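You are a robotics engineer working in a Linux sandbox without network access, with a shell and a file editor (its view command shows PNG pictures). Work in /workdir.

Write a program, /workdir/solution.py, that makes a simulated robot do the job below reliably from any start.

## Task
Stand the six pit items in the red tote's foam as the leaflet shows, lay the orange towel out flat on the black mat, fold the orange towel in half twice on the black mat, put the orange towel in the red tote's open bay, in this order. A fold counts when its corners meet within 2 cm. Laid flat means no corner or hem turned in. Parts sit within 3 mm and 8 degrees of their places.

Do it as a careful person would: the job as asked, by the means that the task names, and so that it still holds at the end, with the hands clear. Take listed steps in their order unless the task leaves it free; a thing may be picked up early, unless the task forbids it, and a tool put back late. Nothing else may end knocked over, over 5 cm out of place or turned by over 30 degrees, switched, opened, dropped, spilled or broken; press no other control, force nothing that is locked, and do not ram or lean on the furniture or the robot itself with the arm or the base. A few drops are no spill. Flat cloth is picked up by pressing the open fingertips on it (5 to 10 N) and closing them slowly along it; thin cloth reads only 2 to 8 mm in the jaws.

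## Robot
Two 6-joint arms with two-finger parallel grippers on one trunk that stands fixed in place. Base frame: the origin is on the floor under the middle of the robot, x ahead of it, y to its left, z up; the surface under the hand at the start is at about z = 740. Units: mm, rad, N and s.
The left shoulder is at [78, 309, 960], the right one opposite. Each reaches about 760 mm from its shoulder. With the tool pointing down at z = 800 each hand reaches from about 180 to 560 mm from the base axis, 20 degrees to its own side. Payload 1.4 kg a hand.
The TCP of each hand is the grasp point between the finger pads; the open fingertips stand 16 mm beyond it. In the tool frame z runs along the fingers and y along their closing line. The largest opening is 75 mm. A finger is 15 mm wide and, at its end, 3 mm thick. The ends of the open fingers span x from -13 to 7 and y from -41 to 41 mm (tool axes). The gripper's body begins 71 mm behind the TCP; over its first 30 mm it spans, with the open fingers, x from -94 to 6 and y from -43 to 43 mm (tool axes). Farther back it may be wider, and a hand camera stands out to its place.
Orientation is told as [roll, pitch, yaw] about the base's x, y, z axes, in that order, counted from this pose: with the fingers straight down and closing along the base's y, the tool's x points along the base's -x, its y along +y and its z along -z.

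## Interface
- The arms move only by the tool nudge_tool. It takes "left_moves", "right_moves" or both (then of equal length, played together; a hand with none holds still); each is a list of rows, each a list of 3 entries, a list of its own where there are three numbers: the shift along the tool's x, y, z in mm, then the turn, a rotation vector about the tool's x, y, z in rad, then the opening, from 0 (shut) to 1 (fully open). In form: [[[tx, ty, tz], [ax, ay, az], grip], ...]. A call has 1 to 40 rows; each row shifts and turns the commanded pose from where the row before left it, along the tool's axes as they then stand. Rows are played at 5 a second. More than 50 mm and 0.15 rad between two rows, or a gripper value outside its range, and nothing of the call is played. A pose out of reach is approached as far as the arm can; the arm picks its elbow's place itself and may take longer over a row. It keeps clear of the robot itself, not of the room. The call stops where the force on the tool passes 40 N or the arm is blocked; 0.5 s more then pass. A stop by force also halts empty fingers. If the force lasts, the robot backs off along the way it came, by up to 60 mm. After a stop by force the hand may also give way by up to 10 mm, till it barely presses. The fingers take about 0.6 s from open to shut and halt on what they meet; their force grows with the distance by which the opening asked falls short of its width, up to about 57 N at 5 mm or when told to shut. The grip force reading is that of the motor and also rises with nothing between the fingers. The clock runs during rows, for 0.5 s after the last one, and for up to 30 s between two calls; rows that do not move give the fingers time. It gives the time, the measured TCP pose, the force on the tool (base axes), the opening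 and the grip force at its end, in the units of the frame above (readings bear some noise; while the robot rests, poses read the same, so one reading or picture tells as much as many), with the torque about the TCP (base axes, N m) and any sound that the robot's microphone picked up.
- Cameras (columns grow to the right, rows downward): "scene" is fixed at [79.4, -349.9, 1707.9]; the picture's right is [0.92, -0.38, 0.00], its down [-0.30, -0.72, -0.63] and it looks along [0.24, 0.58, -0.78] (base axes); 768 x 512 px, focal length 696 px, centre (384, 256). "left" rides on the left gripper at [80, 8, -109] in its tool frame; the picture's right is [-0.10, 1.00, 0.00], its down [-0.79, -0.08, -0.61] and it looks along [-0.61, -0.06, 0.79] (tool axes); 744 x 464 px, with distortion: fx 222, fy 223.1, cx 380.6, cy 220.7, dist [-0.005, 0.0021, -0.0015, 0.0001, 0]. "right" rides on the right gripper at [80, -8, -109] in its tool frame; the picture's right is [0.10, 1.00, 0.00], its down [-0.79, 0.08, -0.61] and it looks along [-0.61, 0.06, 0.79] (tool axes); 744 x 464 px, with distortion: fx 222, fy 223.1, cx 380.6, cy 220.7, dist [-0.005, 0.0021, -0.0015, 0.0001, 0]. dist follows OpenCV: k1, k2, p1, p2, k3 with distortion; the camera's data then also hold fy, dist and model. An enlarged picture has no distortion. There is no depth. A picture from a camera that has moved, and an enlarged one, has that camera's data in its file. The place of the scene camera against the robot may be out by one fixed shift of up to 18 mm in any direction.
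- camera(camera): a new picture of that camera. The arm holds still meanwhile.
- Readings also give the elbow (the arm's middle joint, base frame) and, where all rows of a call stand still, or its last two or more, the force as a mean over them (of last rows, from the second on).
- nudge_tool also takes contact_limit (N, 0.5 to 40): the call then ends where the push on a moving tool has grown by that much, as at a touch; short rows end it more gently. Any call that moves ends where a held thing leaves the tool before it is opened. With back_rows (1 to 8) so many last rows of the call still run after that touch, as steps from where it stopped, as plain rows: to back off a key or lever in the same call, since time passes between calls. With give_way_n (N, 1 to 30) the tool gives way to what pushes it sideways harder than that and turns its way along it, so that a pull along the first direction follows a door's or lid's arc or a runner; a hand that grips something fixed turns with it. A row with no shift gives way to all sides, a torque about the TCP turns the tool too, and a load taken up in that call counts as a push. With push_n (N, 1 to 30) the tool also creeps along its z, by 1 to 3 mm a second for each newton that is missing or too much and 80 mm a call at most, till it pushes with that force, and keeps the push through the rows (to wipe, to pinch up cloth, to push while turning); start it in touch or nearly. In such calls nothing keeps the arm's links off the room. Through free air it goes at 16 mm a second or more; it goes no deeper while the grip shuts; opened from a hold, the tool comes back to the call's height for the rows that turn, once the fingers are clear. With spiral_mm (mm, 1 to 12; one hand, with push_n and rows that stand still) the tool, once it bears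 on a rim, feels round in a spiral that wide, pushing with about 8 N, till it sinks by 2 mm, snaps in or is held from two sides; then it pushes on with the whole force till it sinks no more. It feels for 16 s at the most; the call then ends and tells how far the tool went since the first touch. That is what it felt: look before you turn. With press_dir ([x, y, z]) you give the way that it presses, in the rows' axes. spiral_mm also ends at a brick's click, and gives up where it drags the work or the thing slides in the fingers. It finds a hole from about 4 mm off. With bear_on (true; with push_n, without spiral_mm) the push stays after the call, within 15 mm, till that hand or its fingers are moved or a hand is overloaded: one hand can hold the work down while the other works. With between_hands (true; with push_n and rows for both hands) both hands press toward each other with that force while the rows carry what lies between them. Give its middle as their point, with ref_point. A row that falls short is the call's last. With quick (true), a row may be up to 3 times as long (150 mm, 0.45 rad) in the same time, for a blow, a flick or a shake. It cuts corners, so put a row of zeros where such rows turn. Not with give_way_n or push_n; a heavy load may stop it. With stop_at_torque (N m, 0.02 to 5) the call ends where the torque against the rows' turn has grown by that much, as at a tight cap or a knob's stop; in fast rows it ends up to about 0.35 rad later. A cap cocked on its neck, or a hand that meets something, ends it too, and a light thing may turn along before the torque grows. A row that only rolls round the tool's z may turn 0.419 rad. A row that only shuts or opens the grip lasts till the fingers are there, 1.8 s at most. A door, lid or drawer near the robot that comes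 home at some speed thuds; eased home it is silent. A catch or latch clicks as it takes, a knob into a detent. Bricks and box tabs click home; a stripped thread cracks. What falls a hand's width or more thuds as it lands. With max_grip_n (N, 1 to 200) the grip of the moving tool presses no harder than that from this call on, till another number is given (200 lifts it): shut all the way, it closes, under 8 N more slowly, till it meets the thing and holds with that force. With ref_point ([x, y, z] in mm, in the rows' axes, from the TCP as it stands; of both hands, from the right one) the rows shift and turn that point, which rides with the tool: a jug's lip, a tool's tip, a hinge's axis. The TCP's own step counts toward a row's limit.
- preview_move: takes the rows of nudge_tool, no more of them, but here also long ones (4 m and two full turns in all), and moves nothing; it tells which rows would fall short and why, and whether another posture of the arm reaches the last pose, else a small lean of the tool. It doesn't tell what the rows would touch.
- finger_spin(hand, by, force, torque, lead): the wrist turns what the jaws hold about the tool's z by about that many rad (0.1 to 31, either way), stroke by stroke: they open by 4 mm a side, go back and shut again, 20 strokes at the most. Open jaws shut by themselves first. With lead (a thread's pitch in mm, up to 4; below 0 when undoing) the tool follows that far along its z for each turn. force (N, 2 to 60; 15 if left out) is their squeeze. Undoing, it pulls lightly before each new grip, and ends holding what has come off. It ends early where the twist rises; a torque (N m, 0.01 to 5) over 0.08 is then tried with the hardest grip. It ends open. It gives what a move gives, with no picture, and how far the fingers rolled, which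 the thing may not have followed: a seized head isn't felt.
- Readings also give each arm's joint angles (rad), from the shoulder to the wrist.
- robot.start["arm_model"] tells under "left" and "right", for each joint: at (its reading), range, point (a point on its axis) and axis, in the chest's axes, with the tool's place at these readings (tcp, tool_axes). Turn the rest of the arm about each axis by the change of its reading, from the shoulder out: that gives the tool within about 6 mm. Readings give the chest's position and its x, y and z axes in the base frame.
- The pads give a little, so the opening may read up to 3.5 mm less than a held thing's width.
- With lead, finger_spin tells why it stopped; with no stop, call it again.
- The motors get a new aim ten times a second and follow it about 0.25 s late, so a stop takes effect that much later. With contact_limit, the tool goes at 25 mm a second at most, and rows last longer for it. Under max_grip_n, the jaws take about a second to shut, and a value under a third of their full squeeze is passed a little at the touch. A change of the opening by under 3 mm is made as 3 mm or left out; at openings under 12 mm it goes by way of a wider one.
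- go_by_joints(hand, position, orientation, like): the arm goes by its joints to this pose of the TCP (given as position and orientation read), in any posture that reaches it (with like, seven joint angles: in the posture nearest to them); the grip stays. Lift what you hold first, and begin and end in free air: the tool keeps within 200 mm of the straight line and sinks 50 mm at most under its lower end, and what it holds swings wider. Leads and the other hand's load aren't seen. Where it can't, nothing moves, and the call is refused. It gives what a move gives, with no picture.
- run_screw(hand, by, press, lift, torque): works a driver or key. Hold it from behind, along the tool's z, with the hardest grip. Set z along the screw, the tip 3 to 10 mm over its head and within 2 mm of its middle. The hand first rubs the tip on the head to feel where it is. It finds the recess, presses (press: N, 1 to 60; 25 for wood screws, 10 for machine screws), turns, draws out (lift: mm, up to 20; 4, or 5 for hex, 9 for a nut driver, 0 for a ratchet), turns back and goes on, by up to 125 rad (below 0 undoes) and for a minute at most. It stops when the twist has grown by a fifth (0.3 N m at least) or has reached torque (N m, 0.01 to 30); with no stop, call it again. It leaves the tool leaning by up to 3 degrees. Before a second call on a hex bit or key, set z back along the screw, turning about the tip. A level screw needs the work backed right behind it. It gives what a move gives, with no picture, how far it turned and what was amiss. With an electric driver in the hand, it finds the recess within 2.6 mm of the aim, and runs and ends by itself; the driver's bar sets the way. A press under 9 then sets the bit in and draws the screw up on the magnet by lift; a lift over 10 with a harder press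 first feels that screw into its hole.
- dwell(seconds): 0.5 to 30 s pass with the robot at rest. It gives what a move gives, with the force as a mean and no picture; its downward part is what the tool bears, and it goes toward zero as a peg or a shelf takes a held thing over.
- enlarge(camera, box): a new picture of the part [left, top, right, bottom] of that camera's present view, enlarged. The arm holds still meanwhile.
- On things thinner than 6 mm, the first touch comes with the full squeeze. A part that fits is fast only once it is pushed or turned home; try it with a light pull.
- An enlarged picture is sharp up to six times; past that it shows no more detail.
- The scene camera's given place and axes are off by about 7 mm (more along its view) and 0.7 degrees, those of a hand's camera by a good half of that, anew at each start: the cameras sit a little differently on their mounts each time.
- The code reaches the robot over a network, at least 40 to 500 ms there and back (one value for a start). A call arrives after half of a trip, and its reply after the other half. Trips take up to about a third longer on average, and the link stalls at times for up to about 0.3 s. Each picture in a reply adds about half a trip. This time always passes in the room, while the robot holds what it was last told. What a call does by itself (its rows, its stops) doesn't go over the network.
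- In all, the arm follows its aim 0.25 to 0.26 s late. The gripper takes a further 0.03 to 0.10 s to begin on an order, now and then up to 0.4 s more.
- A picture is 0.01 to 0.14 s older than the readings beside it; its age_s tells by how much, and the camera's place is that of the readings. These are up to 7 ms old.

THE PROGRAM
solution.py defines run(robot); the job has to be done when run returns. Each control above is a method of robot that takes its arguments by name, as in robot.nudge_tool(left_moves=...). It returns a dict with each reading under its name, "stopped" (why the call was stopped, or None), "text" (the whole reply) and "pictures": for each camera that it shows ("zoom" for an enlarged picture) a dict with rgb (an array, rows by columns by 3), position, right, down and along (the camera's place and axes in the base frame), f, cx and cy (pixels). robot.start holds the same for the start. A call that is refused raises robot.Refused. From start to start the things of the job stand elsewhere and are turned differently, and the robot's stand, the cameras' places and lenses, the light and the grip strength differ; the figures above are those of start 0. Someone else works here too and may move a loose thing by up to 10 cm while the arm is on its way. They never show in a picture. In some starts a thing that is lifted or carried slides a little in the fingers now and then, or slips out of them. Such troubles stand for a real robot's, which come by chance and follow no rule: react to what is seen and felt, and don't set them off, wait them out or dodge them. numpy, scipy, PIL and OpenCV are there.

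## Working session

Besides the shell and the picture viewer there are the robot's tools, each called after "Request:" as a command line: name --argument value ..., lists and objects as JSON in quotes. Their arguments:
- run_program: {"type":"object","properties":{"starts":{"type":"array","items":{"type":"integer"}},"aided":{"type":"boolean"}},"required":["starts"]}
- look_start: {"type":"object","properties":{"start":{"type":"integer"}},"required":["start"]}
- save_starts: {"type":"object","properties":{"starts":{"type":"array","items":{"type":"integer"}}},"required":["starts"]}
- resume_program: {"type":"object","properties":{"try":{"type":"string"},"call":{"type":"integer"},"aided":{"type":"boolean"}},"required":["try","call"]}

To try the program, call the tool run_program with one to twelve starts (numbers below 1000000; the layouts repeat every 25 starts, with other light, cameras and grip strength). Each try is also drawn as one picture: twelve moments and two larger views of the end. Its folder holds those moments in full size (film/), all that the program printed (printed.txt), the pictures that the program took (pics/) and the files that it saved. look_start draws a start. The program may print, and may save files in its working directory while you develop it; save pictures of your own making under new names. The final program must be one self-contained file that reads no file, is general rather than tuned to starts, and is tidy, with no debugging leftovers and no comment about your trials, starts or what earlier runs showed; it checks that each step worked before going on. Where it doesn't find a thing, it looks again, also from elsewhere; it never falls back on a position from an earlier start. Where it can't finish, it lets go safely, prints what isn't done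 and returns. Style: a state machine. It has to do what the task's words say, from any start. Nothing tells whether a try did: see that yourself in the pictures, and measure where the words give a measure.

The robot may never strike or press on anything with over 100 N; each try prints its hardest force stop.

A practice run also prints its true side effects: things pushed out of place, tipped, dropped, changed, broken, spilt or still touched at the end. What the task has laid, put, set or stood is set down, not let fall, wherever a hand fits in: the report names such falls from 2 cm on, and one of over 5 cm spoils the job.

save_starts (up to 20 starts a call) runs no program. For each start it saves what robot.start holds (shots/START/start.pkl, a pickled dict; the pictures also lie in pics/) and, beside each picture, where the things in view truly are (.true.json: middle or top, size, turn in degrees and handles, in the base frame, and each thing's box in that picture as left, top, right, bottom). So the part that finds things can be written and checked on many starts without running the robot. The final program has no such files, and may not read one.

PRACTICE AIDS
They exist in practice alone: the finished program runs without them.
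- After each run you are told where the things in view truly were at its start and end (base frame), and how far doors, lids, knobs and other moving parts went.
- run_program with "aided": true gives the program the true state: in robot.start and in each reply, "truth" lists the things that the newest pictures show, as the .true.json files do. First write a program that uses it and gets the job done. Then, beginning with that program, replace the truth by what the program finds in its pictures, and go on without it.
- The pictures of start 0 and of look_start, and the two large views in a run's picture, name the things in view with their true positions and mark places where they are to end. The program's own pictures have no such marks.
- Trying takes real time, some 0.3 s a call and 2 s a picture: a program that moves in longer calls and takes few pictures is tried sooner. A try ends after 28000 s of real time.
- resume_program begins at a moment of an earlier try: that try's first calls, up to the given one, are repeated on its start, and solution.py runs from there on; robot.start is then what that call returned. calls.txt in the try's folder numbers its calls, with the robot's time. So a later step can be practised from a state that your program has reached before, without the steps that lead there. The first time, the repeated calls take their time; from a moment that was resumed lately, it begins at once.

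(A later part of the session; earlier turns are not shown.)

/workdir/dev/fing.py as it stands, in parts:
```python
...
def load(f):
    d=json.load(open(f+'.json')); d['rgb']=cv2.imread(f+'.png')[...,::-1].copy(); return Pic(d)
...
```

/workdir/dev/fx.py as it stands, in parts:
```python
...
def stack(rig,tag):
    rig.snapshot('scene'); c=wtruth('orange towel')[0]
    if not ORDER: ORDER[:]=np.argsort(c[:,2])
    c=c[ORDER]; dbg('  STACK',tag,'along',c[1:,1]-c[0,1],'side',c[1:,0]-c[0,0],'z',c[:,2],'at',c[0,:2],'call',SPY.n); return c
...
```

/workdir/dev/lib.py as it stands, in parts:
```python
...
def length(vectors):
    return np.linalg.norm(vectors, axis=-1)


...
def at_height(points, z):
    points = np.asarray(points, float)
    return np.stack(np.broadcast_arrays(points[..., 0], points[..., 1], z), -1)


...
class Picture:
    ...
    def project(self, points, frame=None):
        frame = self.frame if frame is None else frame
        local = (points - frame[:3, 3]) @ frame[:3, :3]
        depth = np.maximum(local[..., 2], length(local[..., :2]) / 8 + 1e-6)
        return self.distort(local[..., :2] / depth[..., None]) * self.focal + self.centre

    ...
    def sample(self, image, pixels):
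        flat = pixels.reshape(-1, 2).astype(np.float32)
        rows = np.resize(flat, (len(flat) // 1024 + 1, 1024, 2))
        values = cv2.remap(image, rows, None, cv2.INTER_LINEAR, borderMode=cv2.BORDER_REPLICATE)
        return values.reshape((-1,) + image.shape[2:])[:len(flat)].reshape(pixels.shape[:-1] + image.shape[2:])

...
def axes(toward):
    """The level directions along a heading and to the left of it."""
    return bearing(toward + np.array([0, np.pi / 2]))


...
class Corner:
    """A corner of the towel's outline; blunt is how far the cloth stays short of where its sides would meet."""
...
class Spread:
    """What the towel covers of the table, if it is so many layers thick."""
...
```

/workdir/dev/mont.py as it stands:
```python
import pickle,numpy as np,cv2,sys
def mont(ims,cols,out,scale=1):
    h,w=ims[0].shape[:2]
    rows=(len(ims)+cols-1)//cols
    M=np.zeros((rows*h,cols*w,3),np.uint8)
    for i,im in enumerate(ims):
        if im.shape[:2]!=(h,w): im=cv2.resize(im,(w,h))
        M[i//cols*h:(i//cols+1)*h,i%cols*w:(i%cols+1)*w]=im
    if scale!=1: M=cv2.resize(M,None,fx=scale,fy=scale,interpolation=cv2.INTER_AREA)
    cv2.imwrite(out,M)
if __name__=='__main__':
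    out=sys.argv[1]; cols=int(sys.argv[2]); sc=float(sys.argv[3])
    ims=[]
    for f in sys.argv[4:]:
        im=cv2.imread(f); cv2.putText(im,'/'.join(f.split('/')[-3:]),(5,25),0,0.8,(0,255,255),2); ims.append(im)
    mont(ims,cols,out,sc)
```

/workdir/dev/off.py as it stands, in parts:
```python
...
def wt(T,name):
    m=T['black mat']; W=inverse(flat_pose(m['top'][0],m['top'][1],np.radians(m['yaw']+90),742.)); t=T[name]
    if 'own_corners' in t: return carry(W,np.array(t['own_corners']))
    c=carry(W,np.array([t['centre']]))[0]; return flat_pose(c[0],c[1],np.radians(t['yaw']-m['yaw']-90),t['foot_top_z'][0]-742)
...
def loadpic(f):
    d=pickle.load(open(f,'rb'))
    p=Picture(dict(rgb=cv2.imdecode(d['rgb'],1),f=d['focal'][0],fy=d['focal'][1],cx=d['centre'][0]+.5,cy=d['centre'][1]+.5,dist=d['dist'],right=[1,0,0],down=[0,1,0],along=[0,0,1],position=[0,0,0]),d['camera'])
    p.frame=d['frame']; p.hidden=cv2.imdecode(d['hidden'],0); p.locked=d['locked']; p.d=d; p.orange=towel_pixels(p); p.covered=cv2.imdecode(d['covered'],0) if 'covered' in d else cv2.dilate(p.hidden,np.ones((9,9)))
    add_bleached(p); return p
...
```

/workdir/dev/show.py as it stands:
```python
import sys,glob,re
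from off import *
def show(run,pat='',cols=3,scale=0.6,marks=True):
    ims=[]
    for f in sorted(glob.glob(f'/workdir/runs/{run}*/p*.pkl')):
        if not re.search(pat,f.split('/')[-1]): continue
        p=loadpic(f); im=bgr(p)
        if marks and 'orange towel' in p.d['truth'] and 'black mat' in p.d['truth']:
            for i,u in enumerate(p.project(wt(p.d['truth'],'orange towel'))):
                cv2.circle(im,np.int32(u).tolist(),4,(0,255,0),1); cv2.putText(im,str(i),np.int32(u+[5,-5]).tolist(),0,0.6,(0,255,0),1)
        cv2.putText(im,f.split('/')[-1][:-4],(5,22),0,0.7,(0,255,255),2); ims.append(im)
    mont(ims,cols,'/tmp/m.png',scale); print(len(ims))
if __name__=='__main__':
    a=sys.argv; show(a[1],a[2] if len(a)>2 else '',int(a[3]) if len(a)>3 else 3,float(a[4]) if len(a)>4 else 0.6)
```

```bash
cd /workdir/dev && ./T 072 150; python3 show.py 072 'p0(1|2|3|4|5)' 3 0.65
```

```text
== /workdir/runs/072_start2/log.txt
STATE begin call 0 real 0
STATE look_at_fingers call 3 real 11
 PINCH left [-29 235] closing 109.0 lean 38.0 width 3.3 tips [-29 235 405] true [-2,-8,385]
 PINCH right [ -38 -216] closing 144.0 lean 42.0 width 5.5 tips [ -38 -216 407] true [-4,-28,414] [30,98,235]
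STATE offer_corner call 7 real 27
TOWEL before release [[126,36,3],[125,-260,55],[20,-143,8],[139,219,17]] 0.42
 steered l [120 220 145] [121 259 136] bend 0 w48.0
STATE take_tail call 13 real 50
 PINCH left [114 76] closing 80.0 lean 6.0 width 4.2 tips [107 70 20] true [23,-93,3] [-14,-5,21]
 SPAN 433.44
TOWEL stretched [[5,44,288],[-47,-250,420],[-19,-99,253],[-53,206,412]] 0.31
STATE offer_corner call 29 real 133
TOWEL before release [[84,32,3],[124,-256,55],[28,-118,8],[132,195,56]] 0.39
STATE take_tail call 35 real 162
 PINCH left [ 53 -148] closing 40.0 lean 48.0 width 3.3 tips [ 54 -144 26] true [-4,13,24]
 steered l [-40 52 410] [-44 47 408] bend 36 w3.3 r [-40 -52 410] [-36 -69 391] bend 25 w5.3
 steered l [-40 123 410] [-49 100 417] bend 45 w3.3 r [ -40 -123 410] [ -42 -106 413] bend 16 w5.5
 SPAN 206.6
TOWEL stretched [[-67,-120,131],[-72,-114,409],[-53,109,417],[-40,15,64]] 0.12
STATE offer_corner call 50 real 229
TOWEL before release [[-35,-184,11],[83,-171,178],[63,45,189],[-99,-60,10]] 0.38
 steered r [ 90 -138 280] [ 95 -165 264] bend 5 w48.0
STATE take_tail call 56 real 259
Setback: the towel shows no corner where one is needed.
STATE recover call 58 real 265
TOWEL before release [[-32,-185,11],[-7,-45,8],[76,53,62],[-102,-62,10]] 0.45
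STATE inspect call 63 real 284
 BOX 0.46 [ 45 -77] [260 257] (-102,-63 a99 b2) (-10,35 a97 b2) (116,87 a86 b5) (156,-173 a96 b4) (6,-237 a93 b3)
TOWEL [[-32,-185,11],[-7,-45,8],[-12,35,3],[-102,-62,10]] 0.47
 NEAT 0 False cut [26,55,60,9]
STATE take_edge call 68 real 295
 PINCH left [103 62] closing 71.0 lean 6.0 width 6.4 tips [95 56 21] true
 PINCH right [ 21 -206] closing 71.0 lean -6.0 width 4.6 tips [ 17 -203 27] true [-57,13,37]
 SPAN 328.19
TOWEL stretched [[-90,-165,400],[-47,83,204],[-67,195,332],[-27,-42,280]] 0.16
STATE draw_out call 88 real 420
TOWEL before release [[86,-122,24],[-66,133,3],[93,238,2],[18,-5,10]] 0.45
STATE inspect call 95 real 452
 BOX 0.54 [141 44] [409 252] (158,-176 a90 b3) (23,-8 a120 b1) (-65,134 a93 b2) (78,248 a95 b2) (173,239 a74 b6) (195,-164 a110 b1)
TOWEL [[160,-175,6],[-66,133,3],[77,248,1],[18,-6,10]] 0.57
 NEAT 0 False cut [28,18,162,52]
STATE take_edge call 100 real 462
Setback: nudge_tool was refused: row 20 steps farther than a row can; nothing moved.
12
```

View /tmp/m.png

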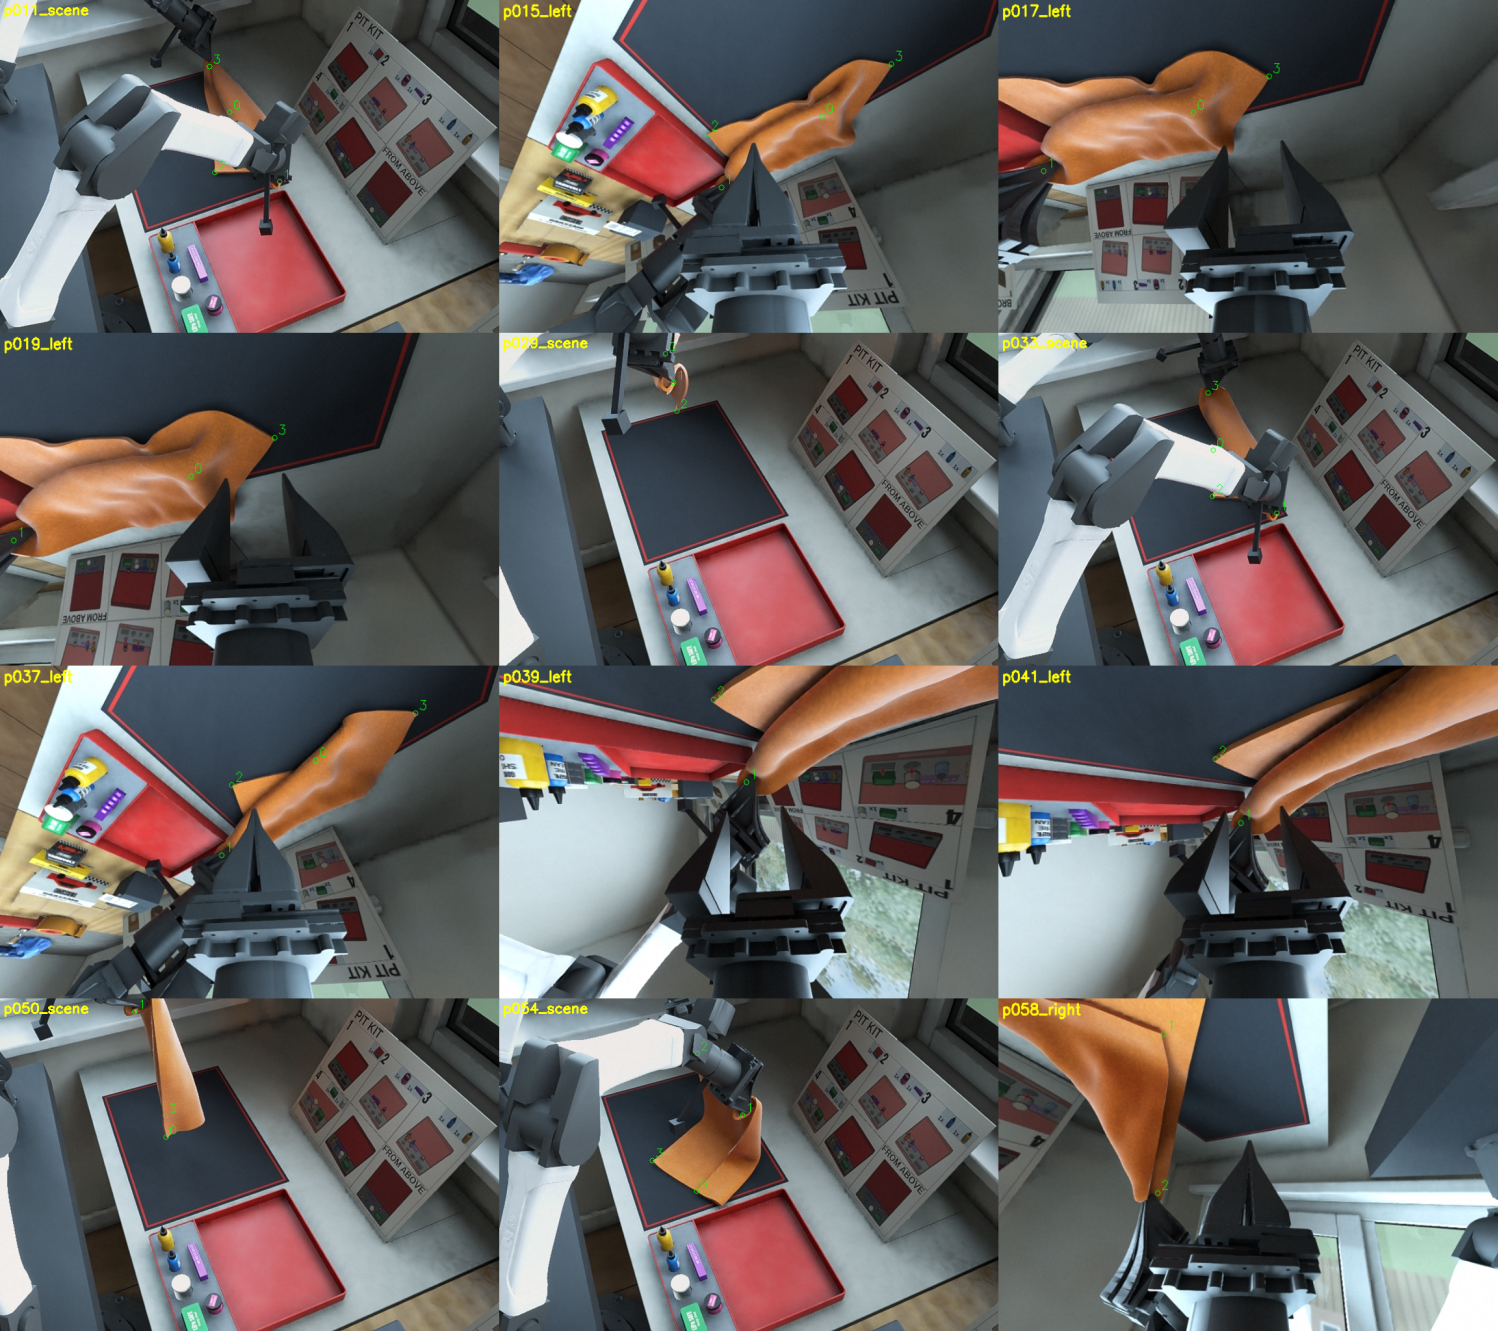

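```bash
cd /workdir/dev && cat off.py; sed -n 1,75p ../src/20_picture.py; grep -n "def towel_pixels" -A32 ../src/*.py | cut -d- -f3-
```

```text
import pickle,json,glob,time,sys
from lib import *
from mont import mont
np.set_printoptions(suppress=True,linewidth=200)
def wt(T,name):
    m=T['black mat']; W=inverse(flat_pose(m['top'][0],m['top'][1],np.radians(m['yaw']+90),742.)); t=T[name]
    if 'own_corners' in t: return carry(W,np.array(t['own_corners']))
    c=carry(W,np.array([t['centre']]))[0]; return flat_pose(c[0],c[1],np.radians(t['yaw']-m['yaw']-90),t['foot_top_z'][0]-742)
class FakeRobot:
    Refused=ValueError
    def __init__(s,d): s.start=d
def start(s):
    import os
    fn=f'/tmp/st{s}.pkl'
    d=pickle.load(open(f'/workdir/shots/{s}/start.pkl','rb')); T={}
    for f in glob.glob(f'/workdir/shots/{s}/pics/*.true.json'):
        for t in json.load(open(f))['things']: T[t['name']]=t
    rig=Rig(FakeRobot(d)); pics=[Picture(d['pictures'][c],c) for c in('scene','left','right')]
    if os.path.exists(fn):
        rig.calibration,X=pickle.load(open(fn,'rb'))
        for p,x in zip(pics,X): p.frame,p.hidden,p.locked=x
        return rig,pics,T
    rig.calibrate(pics)
    pickle.dump((rig.calibration,[(p.frame,p.hidden,p.locked) for p in pics]),open(fn,'wb'))
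    return rig,pics,T
def loadpic(f):
    d=pickle.load(open(f,'rb'))
    p=Picture(dict(rgb=cv2.imdecode(d['rgb'],1),f=d['focal'][0],fy=d['focal'][1],cx=d['centre'][0]+.5,cy=d['centre'][1]+.5,dist=d['dist'],right=[1,0,0],down=[0,1,0],along=[0,0,1],position=[0,0,0]),d['camera'])
    p.frame=d['frame']; p.hidden=cv2.imdecode(d['hidden'],0); p.locked=d['locked']; p.d=d; p.orange=towel_pixels(p); p.covered=cv2.imdecode(d['covered'],0) if 'covered' in d else cv2.dilate(p.hidden,np.ones((9,9)))
    add_bleached(p); return p
def bgr(p): return np.ascontiguousarray(p.rgb[...,::-1].astype(np.uint8))
# ---------------------------------------------------------------- pictures and edge fitting

class Picture:
    """A camera's picture with its lens, its pose in the world and the pixels the robot hides."""

    def __init__(self, data, camera):
        self.camera = camera
        self.rgb = np.asarray(data["rgb"], np.float32)
        self.size = np.array(self.rgb.shape[1::-1])
        self.focal = np.array([data["f"], data.get("fy", data["f"])])
        self.centre = np.array([data["cx"], data["cy"]]) - 0.5
        self.dist = np.asarray(data.get("dist", np.zeros(5)))
        axes = np.column_stack([data["right"], data["down"], data["along"]])
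        self.stated = pose(data["position"], from_rotvec(to_rotvec(axes)))
        self.frame = self.stated
        self.hidden = np.zeros(self.rgb.shape[:2], np.uint8)
        self.covered = self.orange = None
        self.locked, self.merit = False, 0.0
        r, g, b = cv2.split(self.rgb)
        self.grey = (r + g + b) / 3
        self.red = r - np.maximum(g, b) - 1.5 * np.maximum(g - b - 0.1 * g, 0)

    @property
    def eye(self):
        return self.frame[:3, 3]

    def depth(self, points):
        return (points - self.eye) @ self.frame[:3, 2]

    def distort(self, xy):
        x, y = xy[..., 0], xy[..., 1]
        k1, k2, p1, p2 = self.dist[:4]
        r2 = np.minimum(x * x + y * y, 6)
        k = 1 + r2 * (k1 + r2 * k2)
        return np.stack([x * k + 2 * p1 * x * y + p2 * (r2 + 2 * x * x),
                         y * k + p1 * (r2 + 2 * y * y) + 2 * p2 * x * y], -1)

    def project(self, points, frame=None):
        frame = self.frame if frame is None else frame
        local = (points - frame[:3, 3]) @ frame[:3, :3]
        depth = np.maximum(local[..., 2], length(local[..., :2]) / 8 + 1e-6)
        return self.distort(local[..., :2] / depth[..., None]) * self.focal + self.centre

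    def rays(self, pixels):
        xy = (pixels - self.centre) / self.focal
        return unit(at_height(2 * xy - self.distort(xy), 1.0)) @ self.frame[:3, :3].T

    def on_plane(self, pixels, z):
        rays = self.rays(pixels)
        return self.eye + rays * ((z - self.eye[2]) / np.minimum(rays[..., 2:], -1e-3))

    def sample(self, image, pixels):
        flat = pixels.reshape(-1, 2).astype(np.float32)
        rows = np.resize(flat, (len(flat) // 1024 + 1, 1024, 2))
        values = cv2.remap(image, rows, None, cv2.INTER_LINEAR, borderMode=cv2.BORDER_REPLICATE)
        return values.reshape((-1,) + image.shape[2:])[:len(flat)].reshape(pixels.shape[:-1] + image.shape[2:])

    def within(self, pixels, border=3):
        return ((pixels > border) & (pixels < self.size - 1 - border)).all(-1)

    def shows(self, pixels):
        return self.within(pixels) & (self.sample(self.hidden, pixels) == 0)

    def hide_hull(self, points, margin):
        hull = cv2.convexHull(np.int32(self.project(points)))
        width = 2 * margin * self.focal[0] / max(np.median(self.depth(points)), 50)
        cv2.fillConvexPoly(self.hidden, hull, 255)
        cv2.polylines(self.hidden, [hull], True, 255, max(1, int(width)))

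    def hide_balls(self, points, radii):
        for pixel, depth, radius in zip(self.project(points), self.depth(points), radii):
            if depth > 2 * radius:
                slant = np.hypot(1, length((pixel - self.centre) / self.focal))
                cv2.circle(self.hidden, np.int32(pixel).tolist(), int(radius * slant * self.focal[0] / depth), 255, -1)

../src/35_finding.py:195:def towel_pixels(picture):
    """How much of each pixel the towel covers. Bright light turns it yellow; pale orange is reflected light."""
    rgb = cv2.GaussianBlur(picture.rgb, (0, 0), 0.8)
    hue, saturation, value = cv2.split(cv2.cvtColor(rgb, cv2.COLOR_RGB2HSV))
    glare = np.clip((value - 200) / 45, 0, 1)
    orange = (hue > 12) & (hue < 38 + 18 * glare) & (saturation > 0.42 - 0.2 * glare) & (saturation * value > 10)
    _, labels, stats, _ = cv2.connectedComponentsWithStats(cv2.erode(np.uint8(orange), np.ones((4, 4))))
    core = np.uint8((labels > 0) & (stats[labels, cv2.CC_STAT_AREA] > 150))
    chroma = saturation * value * cv2.dilate(core, np.ones((8, 8)), anchor=(3, 3))
    return np.maximum(cv2.erode(core, np.ones((3, 3))), chroma / np.maximum(cv2.dilate(chroma, np.ones((7, 7))), 12))


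def add_bleached(picture):
    """Sunlight can bleach the towel to white, which tells it only from the black mat."""
    pixels = np.argwhere((picture.rgb[..., :2].min(-1) > 232) & (picture.covered == 0))
    on_mat = (abs(picture.on_plane(pixels[:, ::-1], 0.0)[:, :2]) < MAT_HALF - 4).all(1)
    picture.orange[tuple(pixels[on_mat].T)] = 1


def towel_heap(pictures):
    """The crumpled towel as an obstacle: where all the pictures that show the place are orange."""
    grid = np.stack(np.meshgrid(np.arange(-220, 221, 5.0), np.arange(-280, 321, 5.0)), -1)
    votes = np.zeros(grid.shape[:2])
    for picture in pictures:
        pixels = picture.project(at_height(grid, 12.0))
        orange = cv2.dilate(picture.orange, np.ones((7, 7)))
        votes += picture.shows(pixels) * np.where(picture.sample(orange, pixels) > 0.5, 1, -1)
    count, labels, stats, _ = cv2.connectedComponentsWithStats(np.uint8(votes > 0))
    if count < 2 or stats[1:, 4].max() < 100:
        return None
    return Heap(cv2.convexHull(np.float32(grid[labels == 1 + stats[1:, 4].argmax()]))[:, 0], 85.0)
```

```bash
cd /workdir/dev && cat > c_data.py <<'EOF'
from off import *
import os
D=pickle.load(open('corn.pkl','rb')) if os.path.exists('corn.pkl') else {}
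for f in sorted(glob.glob('/workdir/runs/*/p*_[lr]*.pkl')):
    n=int(f.split('/')[3][:3])
    if f in D or n<15 or 29<=n<=64 or 66<=n<=69: continue
    D[f]=[]
    try: d=pickle.load(open(f,'rb'))
    except Exception: continue
    T=d.get('truth') or {}
    if 'orange towel' not in T or 'black mat' not in T or d['focal'][0]>260: continue
    C=wt(T,'orange towel')
    if (C[:,2]>70).any(): continue
    p=loadpic(f)
    try: s=Spread([p])
    except StepFailed: continue
    for c in s.corners:
        g=np.stack(np.meshgrid(np.arange(-20,60,.5),np.arange(-40,40,.5),indexing='ij'),-1)@axes(c.inward)+c.place
        k=length(C[:,:2]-c.place).argmin()
        D[f].append(dict(c=vars(c),d=length(C[k,:2]-c.place),z=C[k,2],far=length(p.eye-at_height(c.place,0.)),eye=p.eye,patch=np.uint8(p.sample(p.rgb,p.project(at_height(g,5.)))),key=tuple(C[:,:2].ravel()//12)))
pickle.dump(D,open('corn.pkl','wb')); print(len(D),sum(map(len,D.values())))
EOF
time python3 c_data.py; cat > c_show.py <<'EOF'
from off import *
D=pickle.load(open('corn.pkl','rb')); seen=set(); A=[]
for f,L in D.items():
    for e in L:
        k=(f.split('/')[3],tuple(np.round(e['c']['place']/25)),e['far']<260)
        if k in seen: continue
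        seen.add(k); e['doubt']=Corner(**e['c']).doubt; e['f']=f; A.append(e)
for lo,hi in ((0,.7),(.7,1.5),(1.5,2.5),(2.5,4),(4,99)):
    B=[e for e in A if lo<=e['doubt']<hi]; print(lo,hi,len(B),'true',sum(e['d']<12 for e in B))
rng=np.random.default_rng(0); ims=[]
for true in (1,0):
    B=[e for e in A if e['doubt']<1.5 and (e['d']<12)==true and e['far']<460]
    for i in rng.permutation(len(B))[:27]:
        e=B[i]; im=e['patch'][...,::-1].copy(); cv2.putText(im,f"{e['d']:.0f} {e['far']:.0f}",(3,14),0,.5,(0,255,0) if true else (0,0,255),1); ims.append(im)
mont(ims,9,'/tmp/m.png',1)
EOF
python3 c_show.py
```

```text
1035 1782
0 0.7 230 true 92
0.7 1.5 169 true 29
1.5 2.5 282 true 43
2.5 4 204 true 26
4 99 87 true 9
real	1m48.809s
user	1m41.618s
sys	0m11.149s
```

View /tmp/m.png

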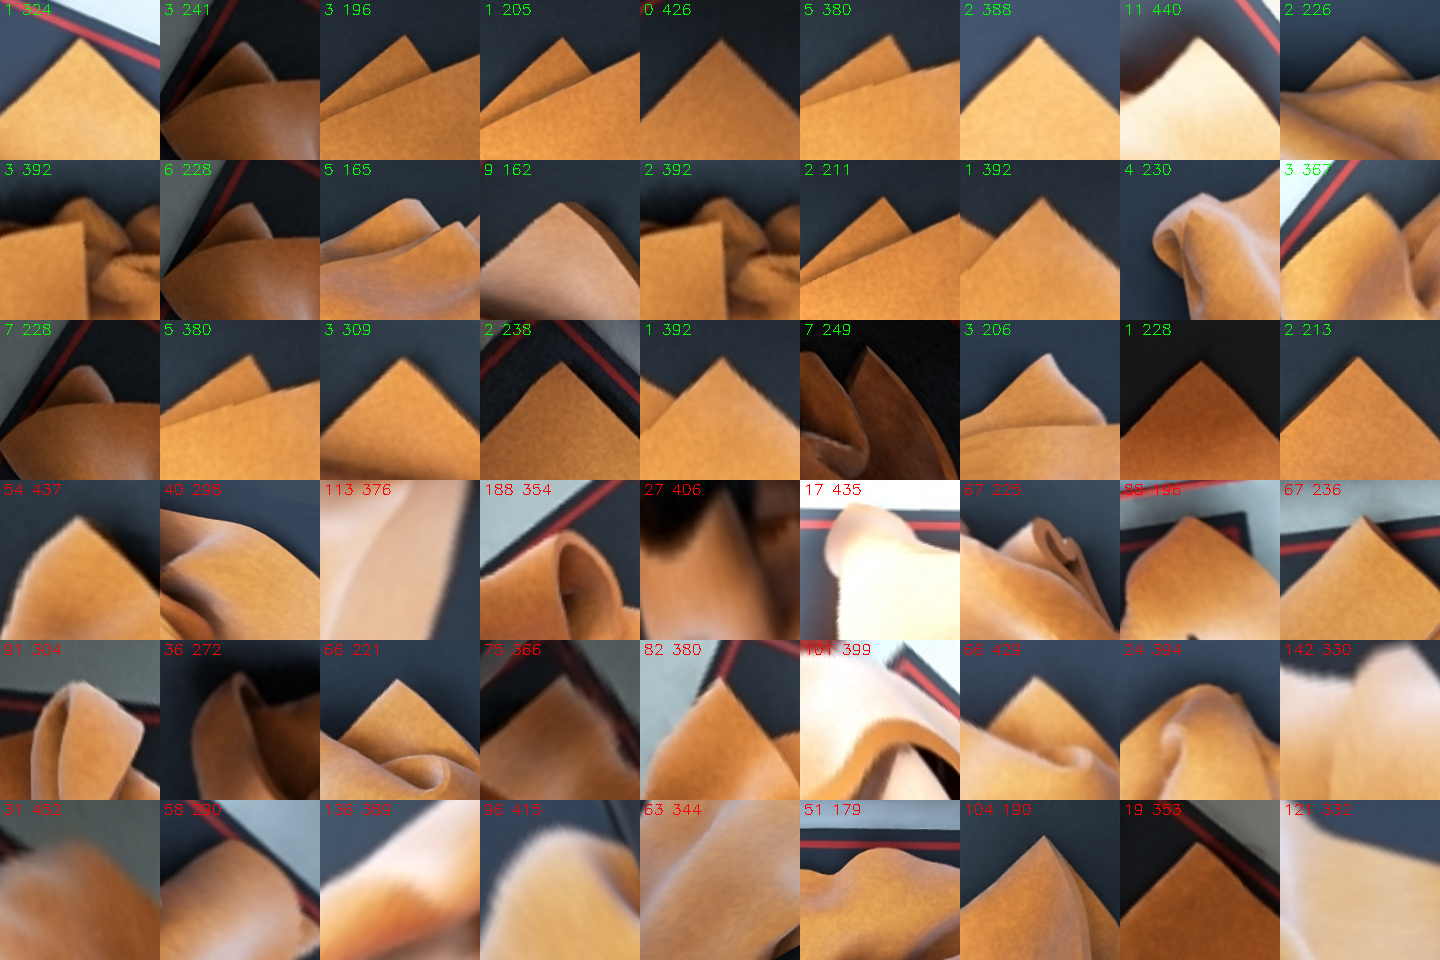

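```bash
cd /workdir/dev && sed -i "s/D\[f\].append(dict(c=vars(c),/i=length(s.rim-c.place).argmin(); D[f].append(dict(rim=np.roll(s.rim,60-i,0)[:121],c=vars(c),/" c_data.py && rm corn.pkl && python3 c_data.py && cat > c_show.py <<'EOF'
from off import *
D=pickle.load(open('corn.pkl','rb')); seen=set(); A=[]
for f,L in D.items():
    for e in L:
        k=(f.split('/')[3],tuple(np.round(e['c']['place']/25)),e['far']<260)
        e['steep']=e['eye'][2]/e['far']
        if k in seen or e['steep']<0.6 or e['far']>560: continue
        seen.add(k); e['f']=f; A.append(e)
u,v=np.meshgrid(np.arange(-20,60,.5),np.arange(-40,40,.5),indexing='ij')
def misfit(r,n):
    a,b=r[60-n:60+1],r[60:60+n+1]
    rot=np.array([[0,1],[-1,0]]); P=np.vstack([a-a.mean(0),(b-b.mean(0))@rot])
    return np.sqrt(np.linalg.eigvalsh(P.T@P/len(P))[0])
def rough(e,R,m=3):
    g=np.log(cv2.GaussianBlur(np.float32(e['patch']),(0,0),2.5)+8); w=(u-abs(v)>m*1.41)&(np.hypot(u,v)<R)
    X=np.column_stack([u[w],v[w],np.ones(w.sum())]); y=g[w]; return np.std(y-X@np.linalg.lstsq(X,y,rcond=None)[0])
y=np.array([e['d']<10 for e in A]); print(len(A),y.sum())
def auc(x): return np.mean(x[y][:,None]<x[~y][None])
for n in (16,22,30,40): print('mis',n,auc(np.array([misfit(e['rim'],n) for e in A])))
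for R in (18,25,35):
  for m in (1.5,3,4.5): print('rough',R,m,auc(np.array([rough(e,R,m) for e in A])))
M=np.array([misfit(e['rim'],24) for e in A]); Rg=np.array([rough(e,25) for e in A])
im=np.full((600,900,3),255,np.uint8)
for m,r,t in zip(M,Rg,y): cv2.circle(im,(int(m*300),int(r*4000)),3,(0,160,0) if t else (0,0,255),-1)
for k in range(1,6): cv2.line(im,(k*150,0),(k*150,600),(200,200,200)); cv2.line(im,(0,k*100),(900,k*100),(200,200,200))
S=M/0.5+Rg/0.025; print(auc(S))
for t in (1.5,2,2.5,3,4): print(t,(S<t).sum(),y[S<t].sum())
ims=[]
for i in [i for i in S.argsort() if not y[i]][:15]:
    e=A[i]; p=e['patch'][...,::-1].copy(); cv2.putText(p,f"{e['d']:.0f} {S[i]:.1f} "+e['f'].split('/')[3][:3]+e['f'].split('/')[4][:4],(3,14),0,.45,(0,255,255),1); ims.append(cv2.resize(p,(180,180)))
cv2.imwrite('/tmp/m.png',np.vstack([im]+[np.hstack(ims[i:i+5]) for i in (0,5,10)]))
EOF
python3 c_show.py
```

```text
1035 1782
639 180
mis 16 0.7226821592834665
mis 22 0.7168119099491649
mis 30 0.6762043088840475
mis 40 0.571120793996611
rough 18 1.5 0.5673081578310336
rough 18 3 0.5773904623577826
rough 18 4.5 0.5743282498184459
rough 25 1.5 0.5701161946259985
rough 25 3 0.5727426773178407
rough 25 4.5 0.5664124909222948
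rough 35 1.5 0.5838537884289519
rough 35 3 0.5809973372064875
rough 35 4.5 0.5771362866134108
0.6353425320745583
1.5 43 42
2 83 62
2.5 123 76
3 165 79
4 238 93
```

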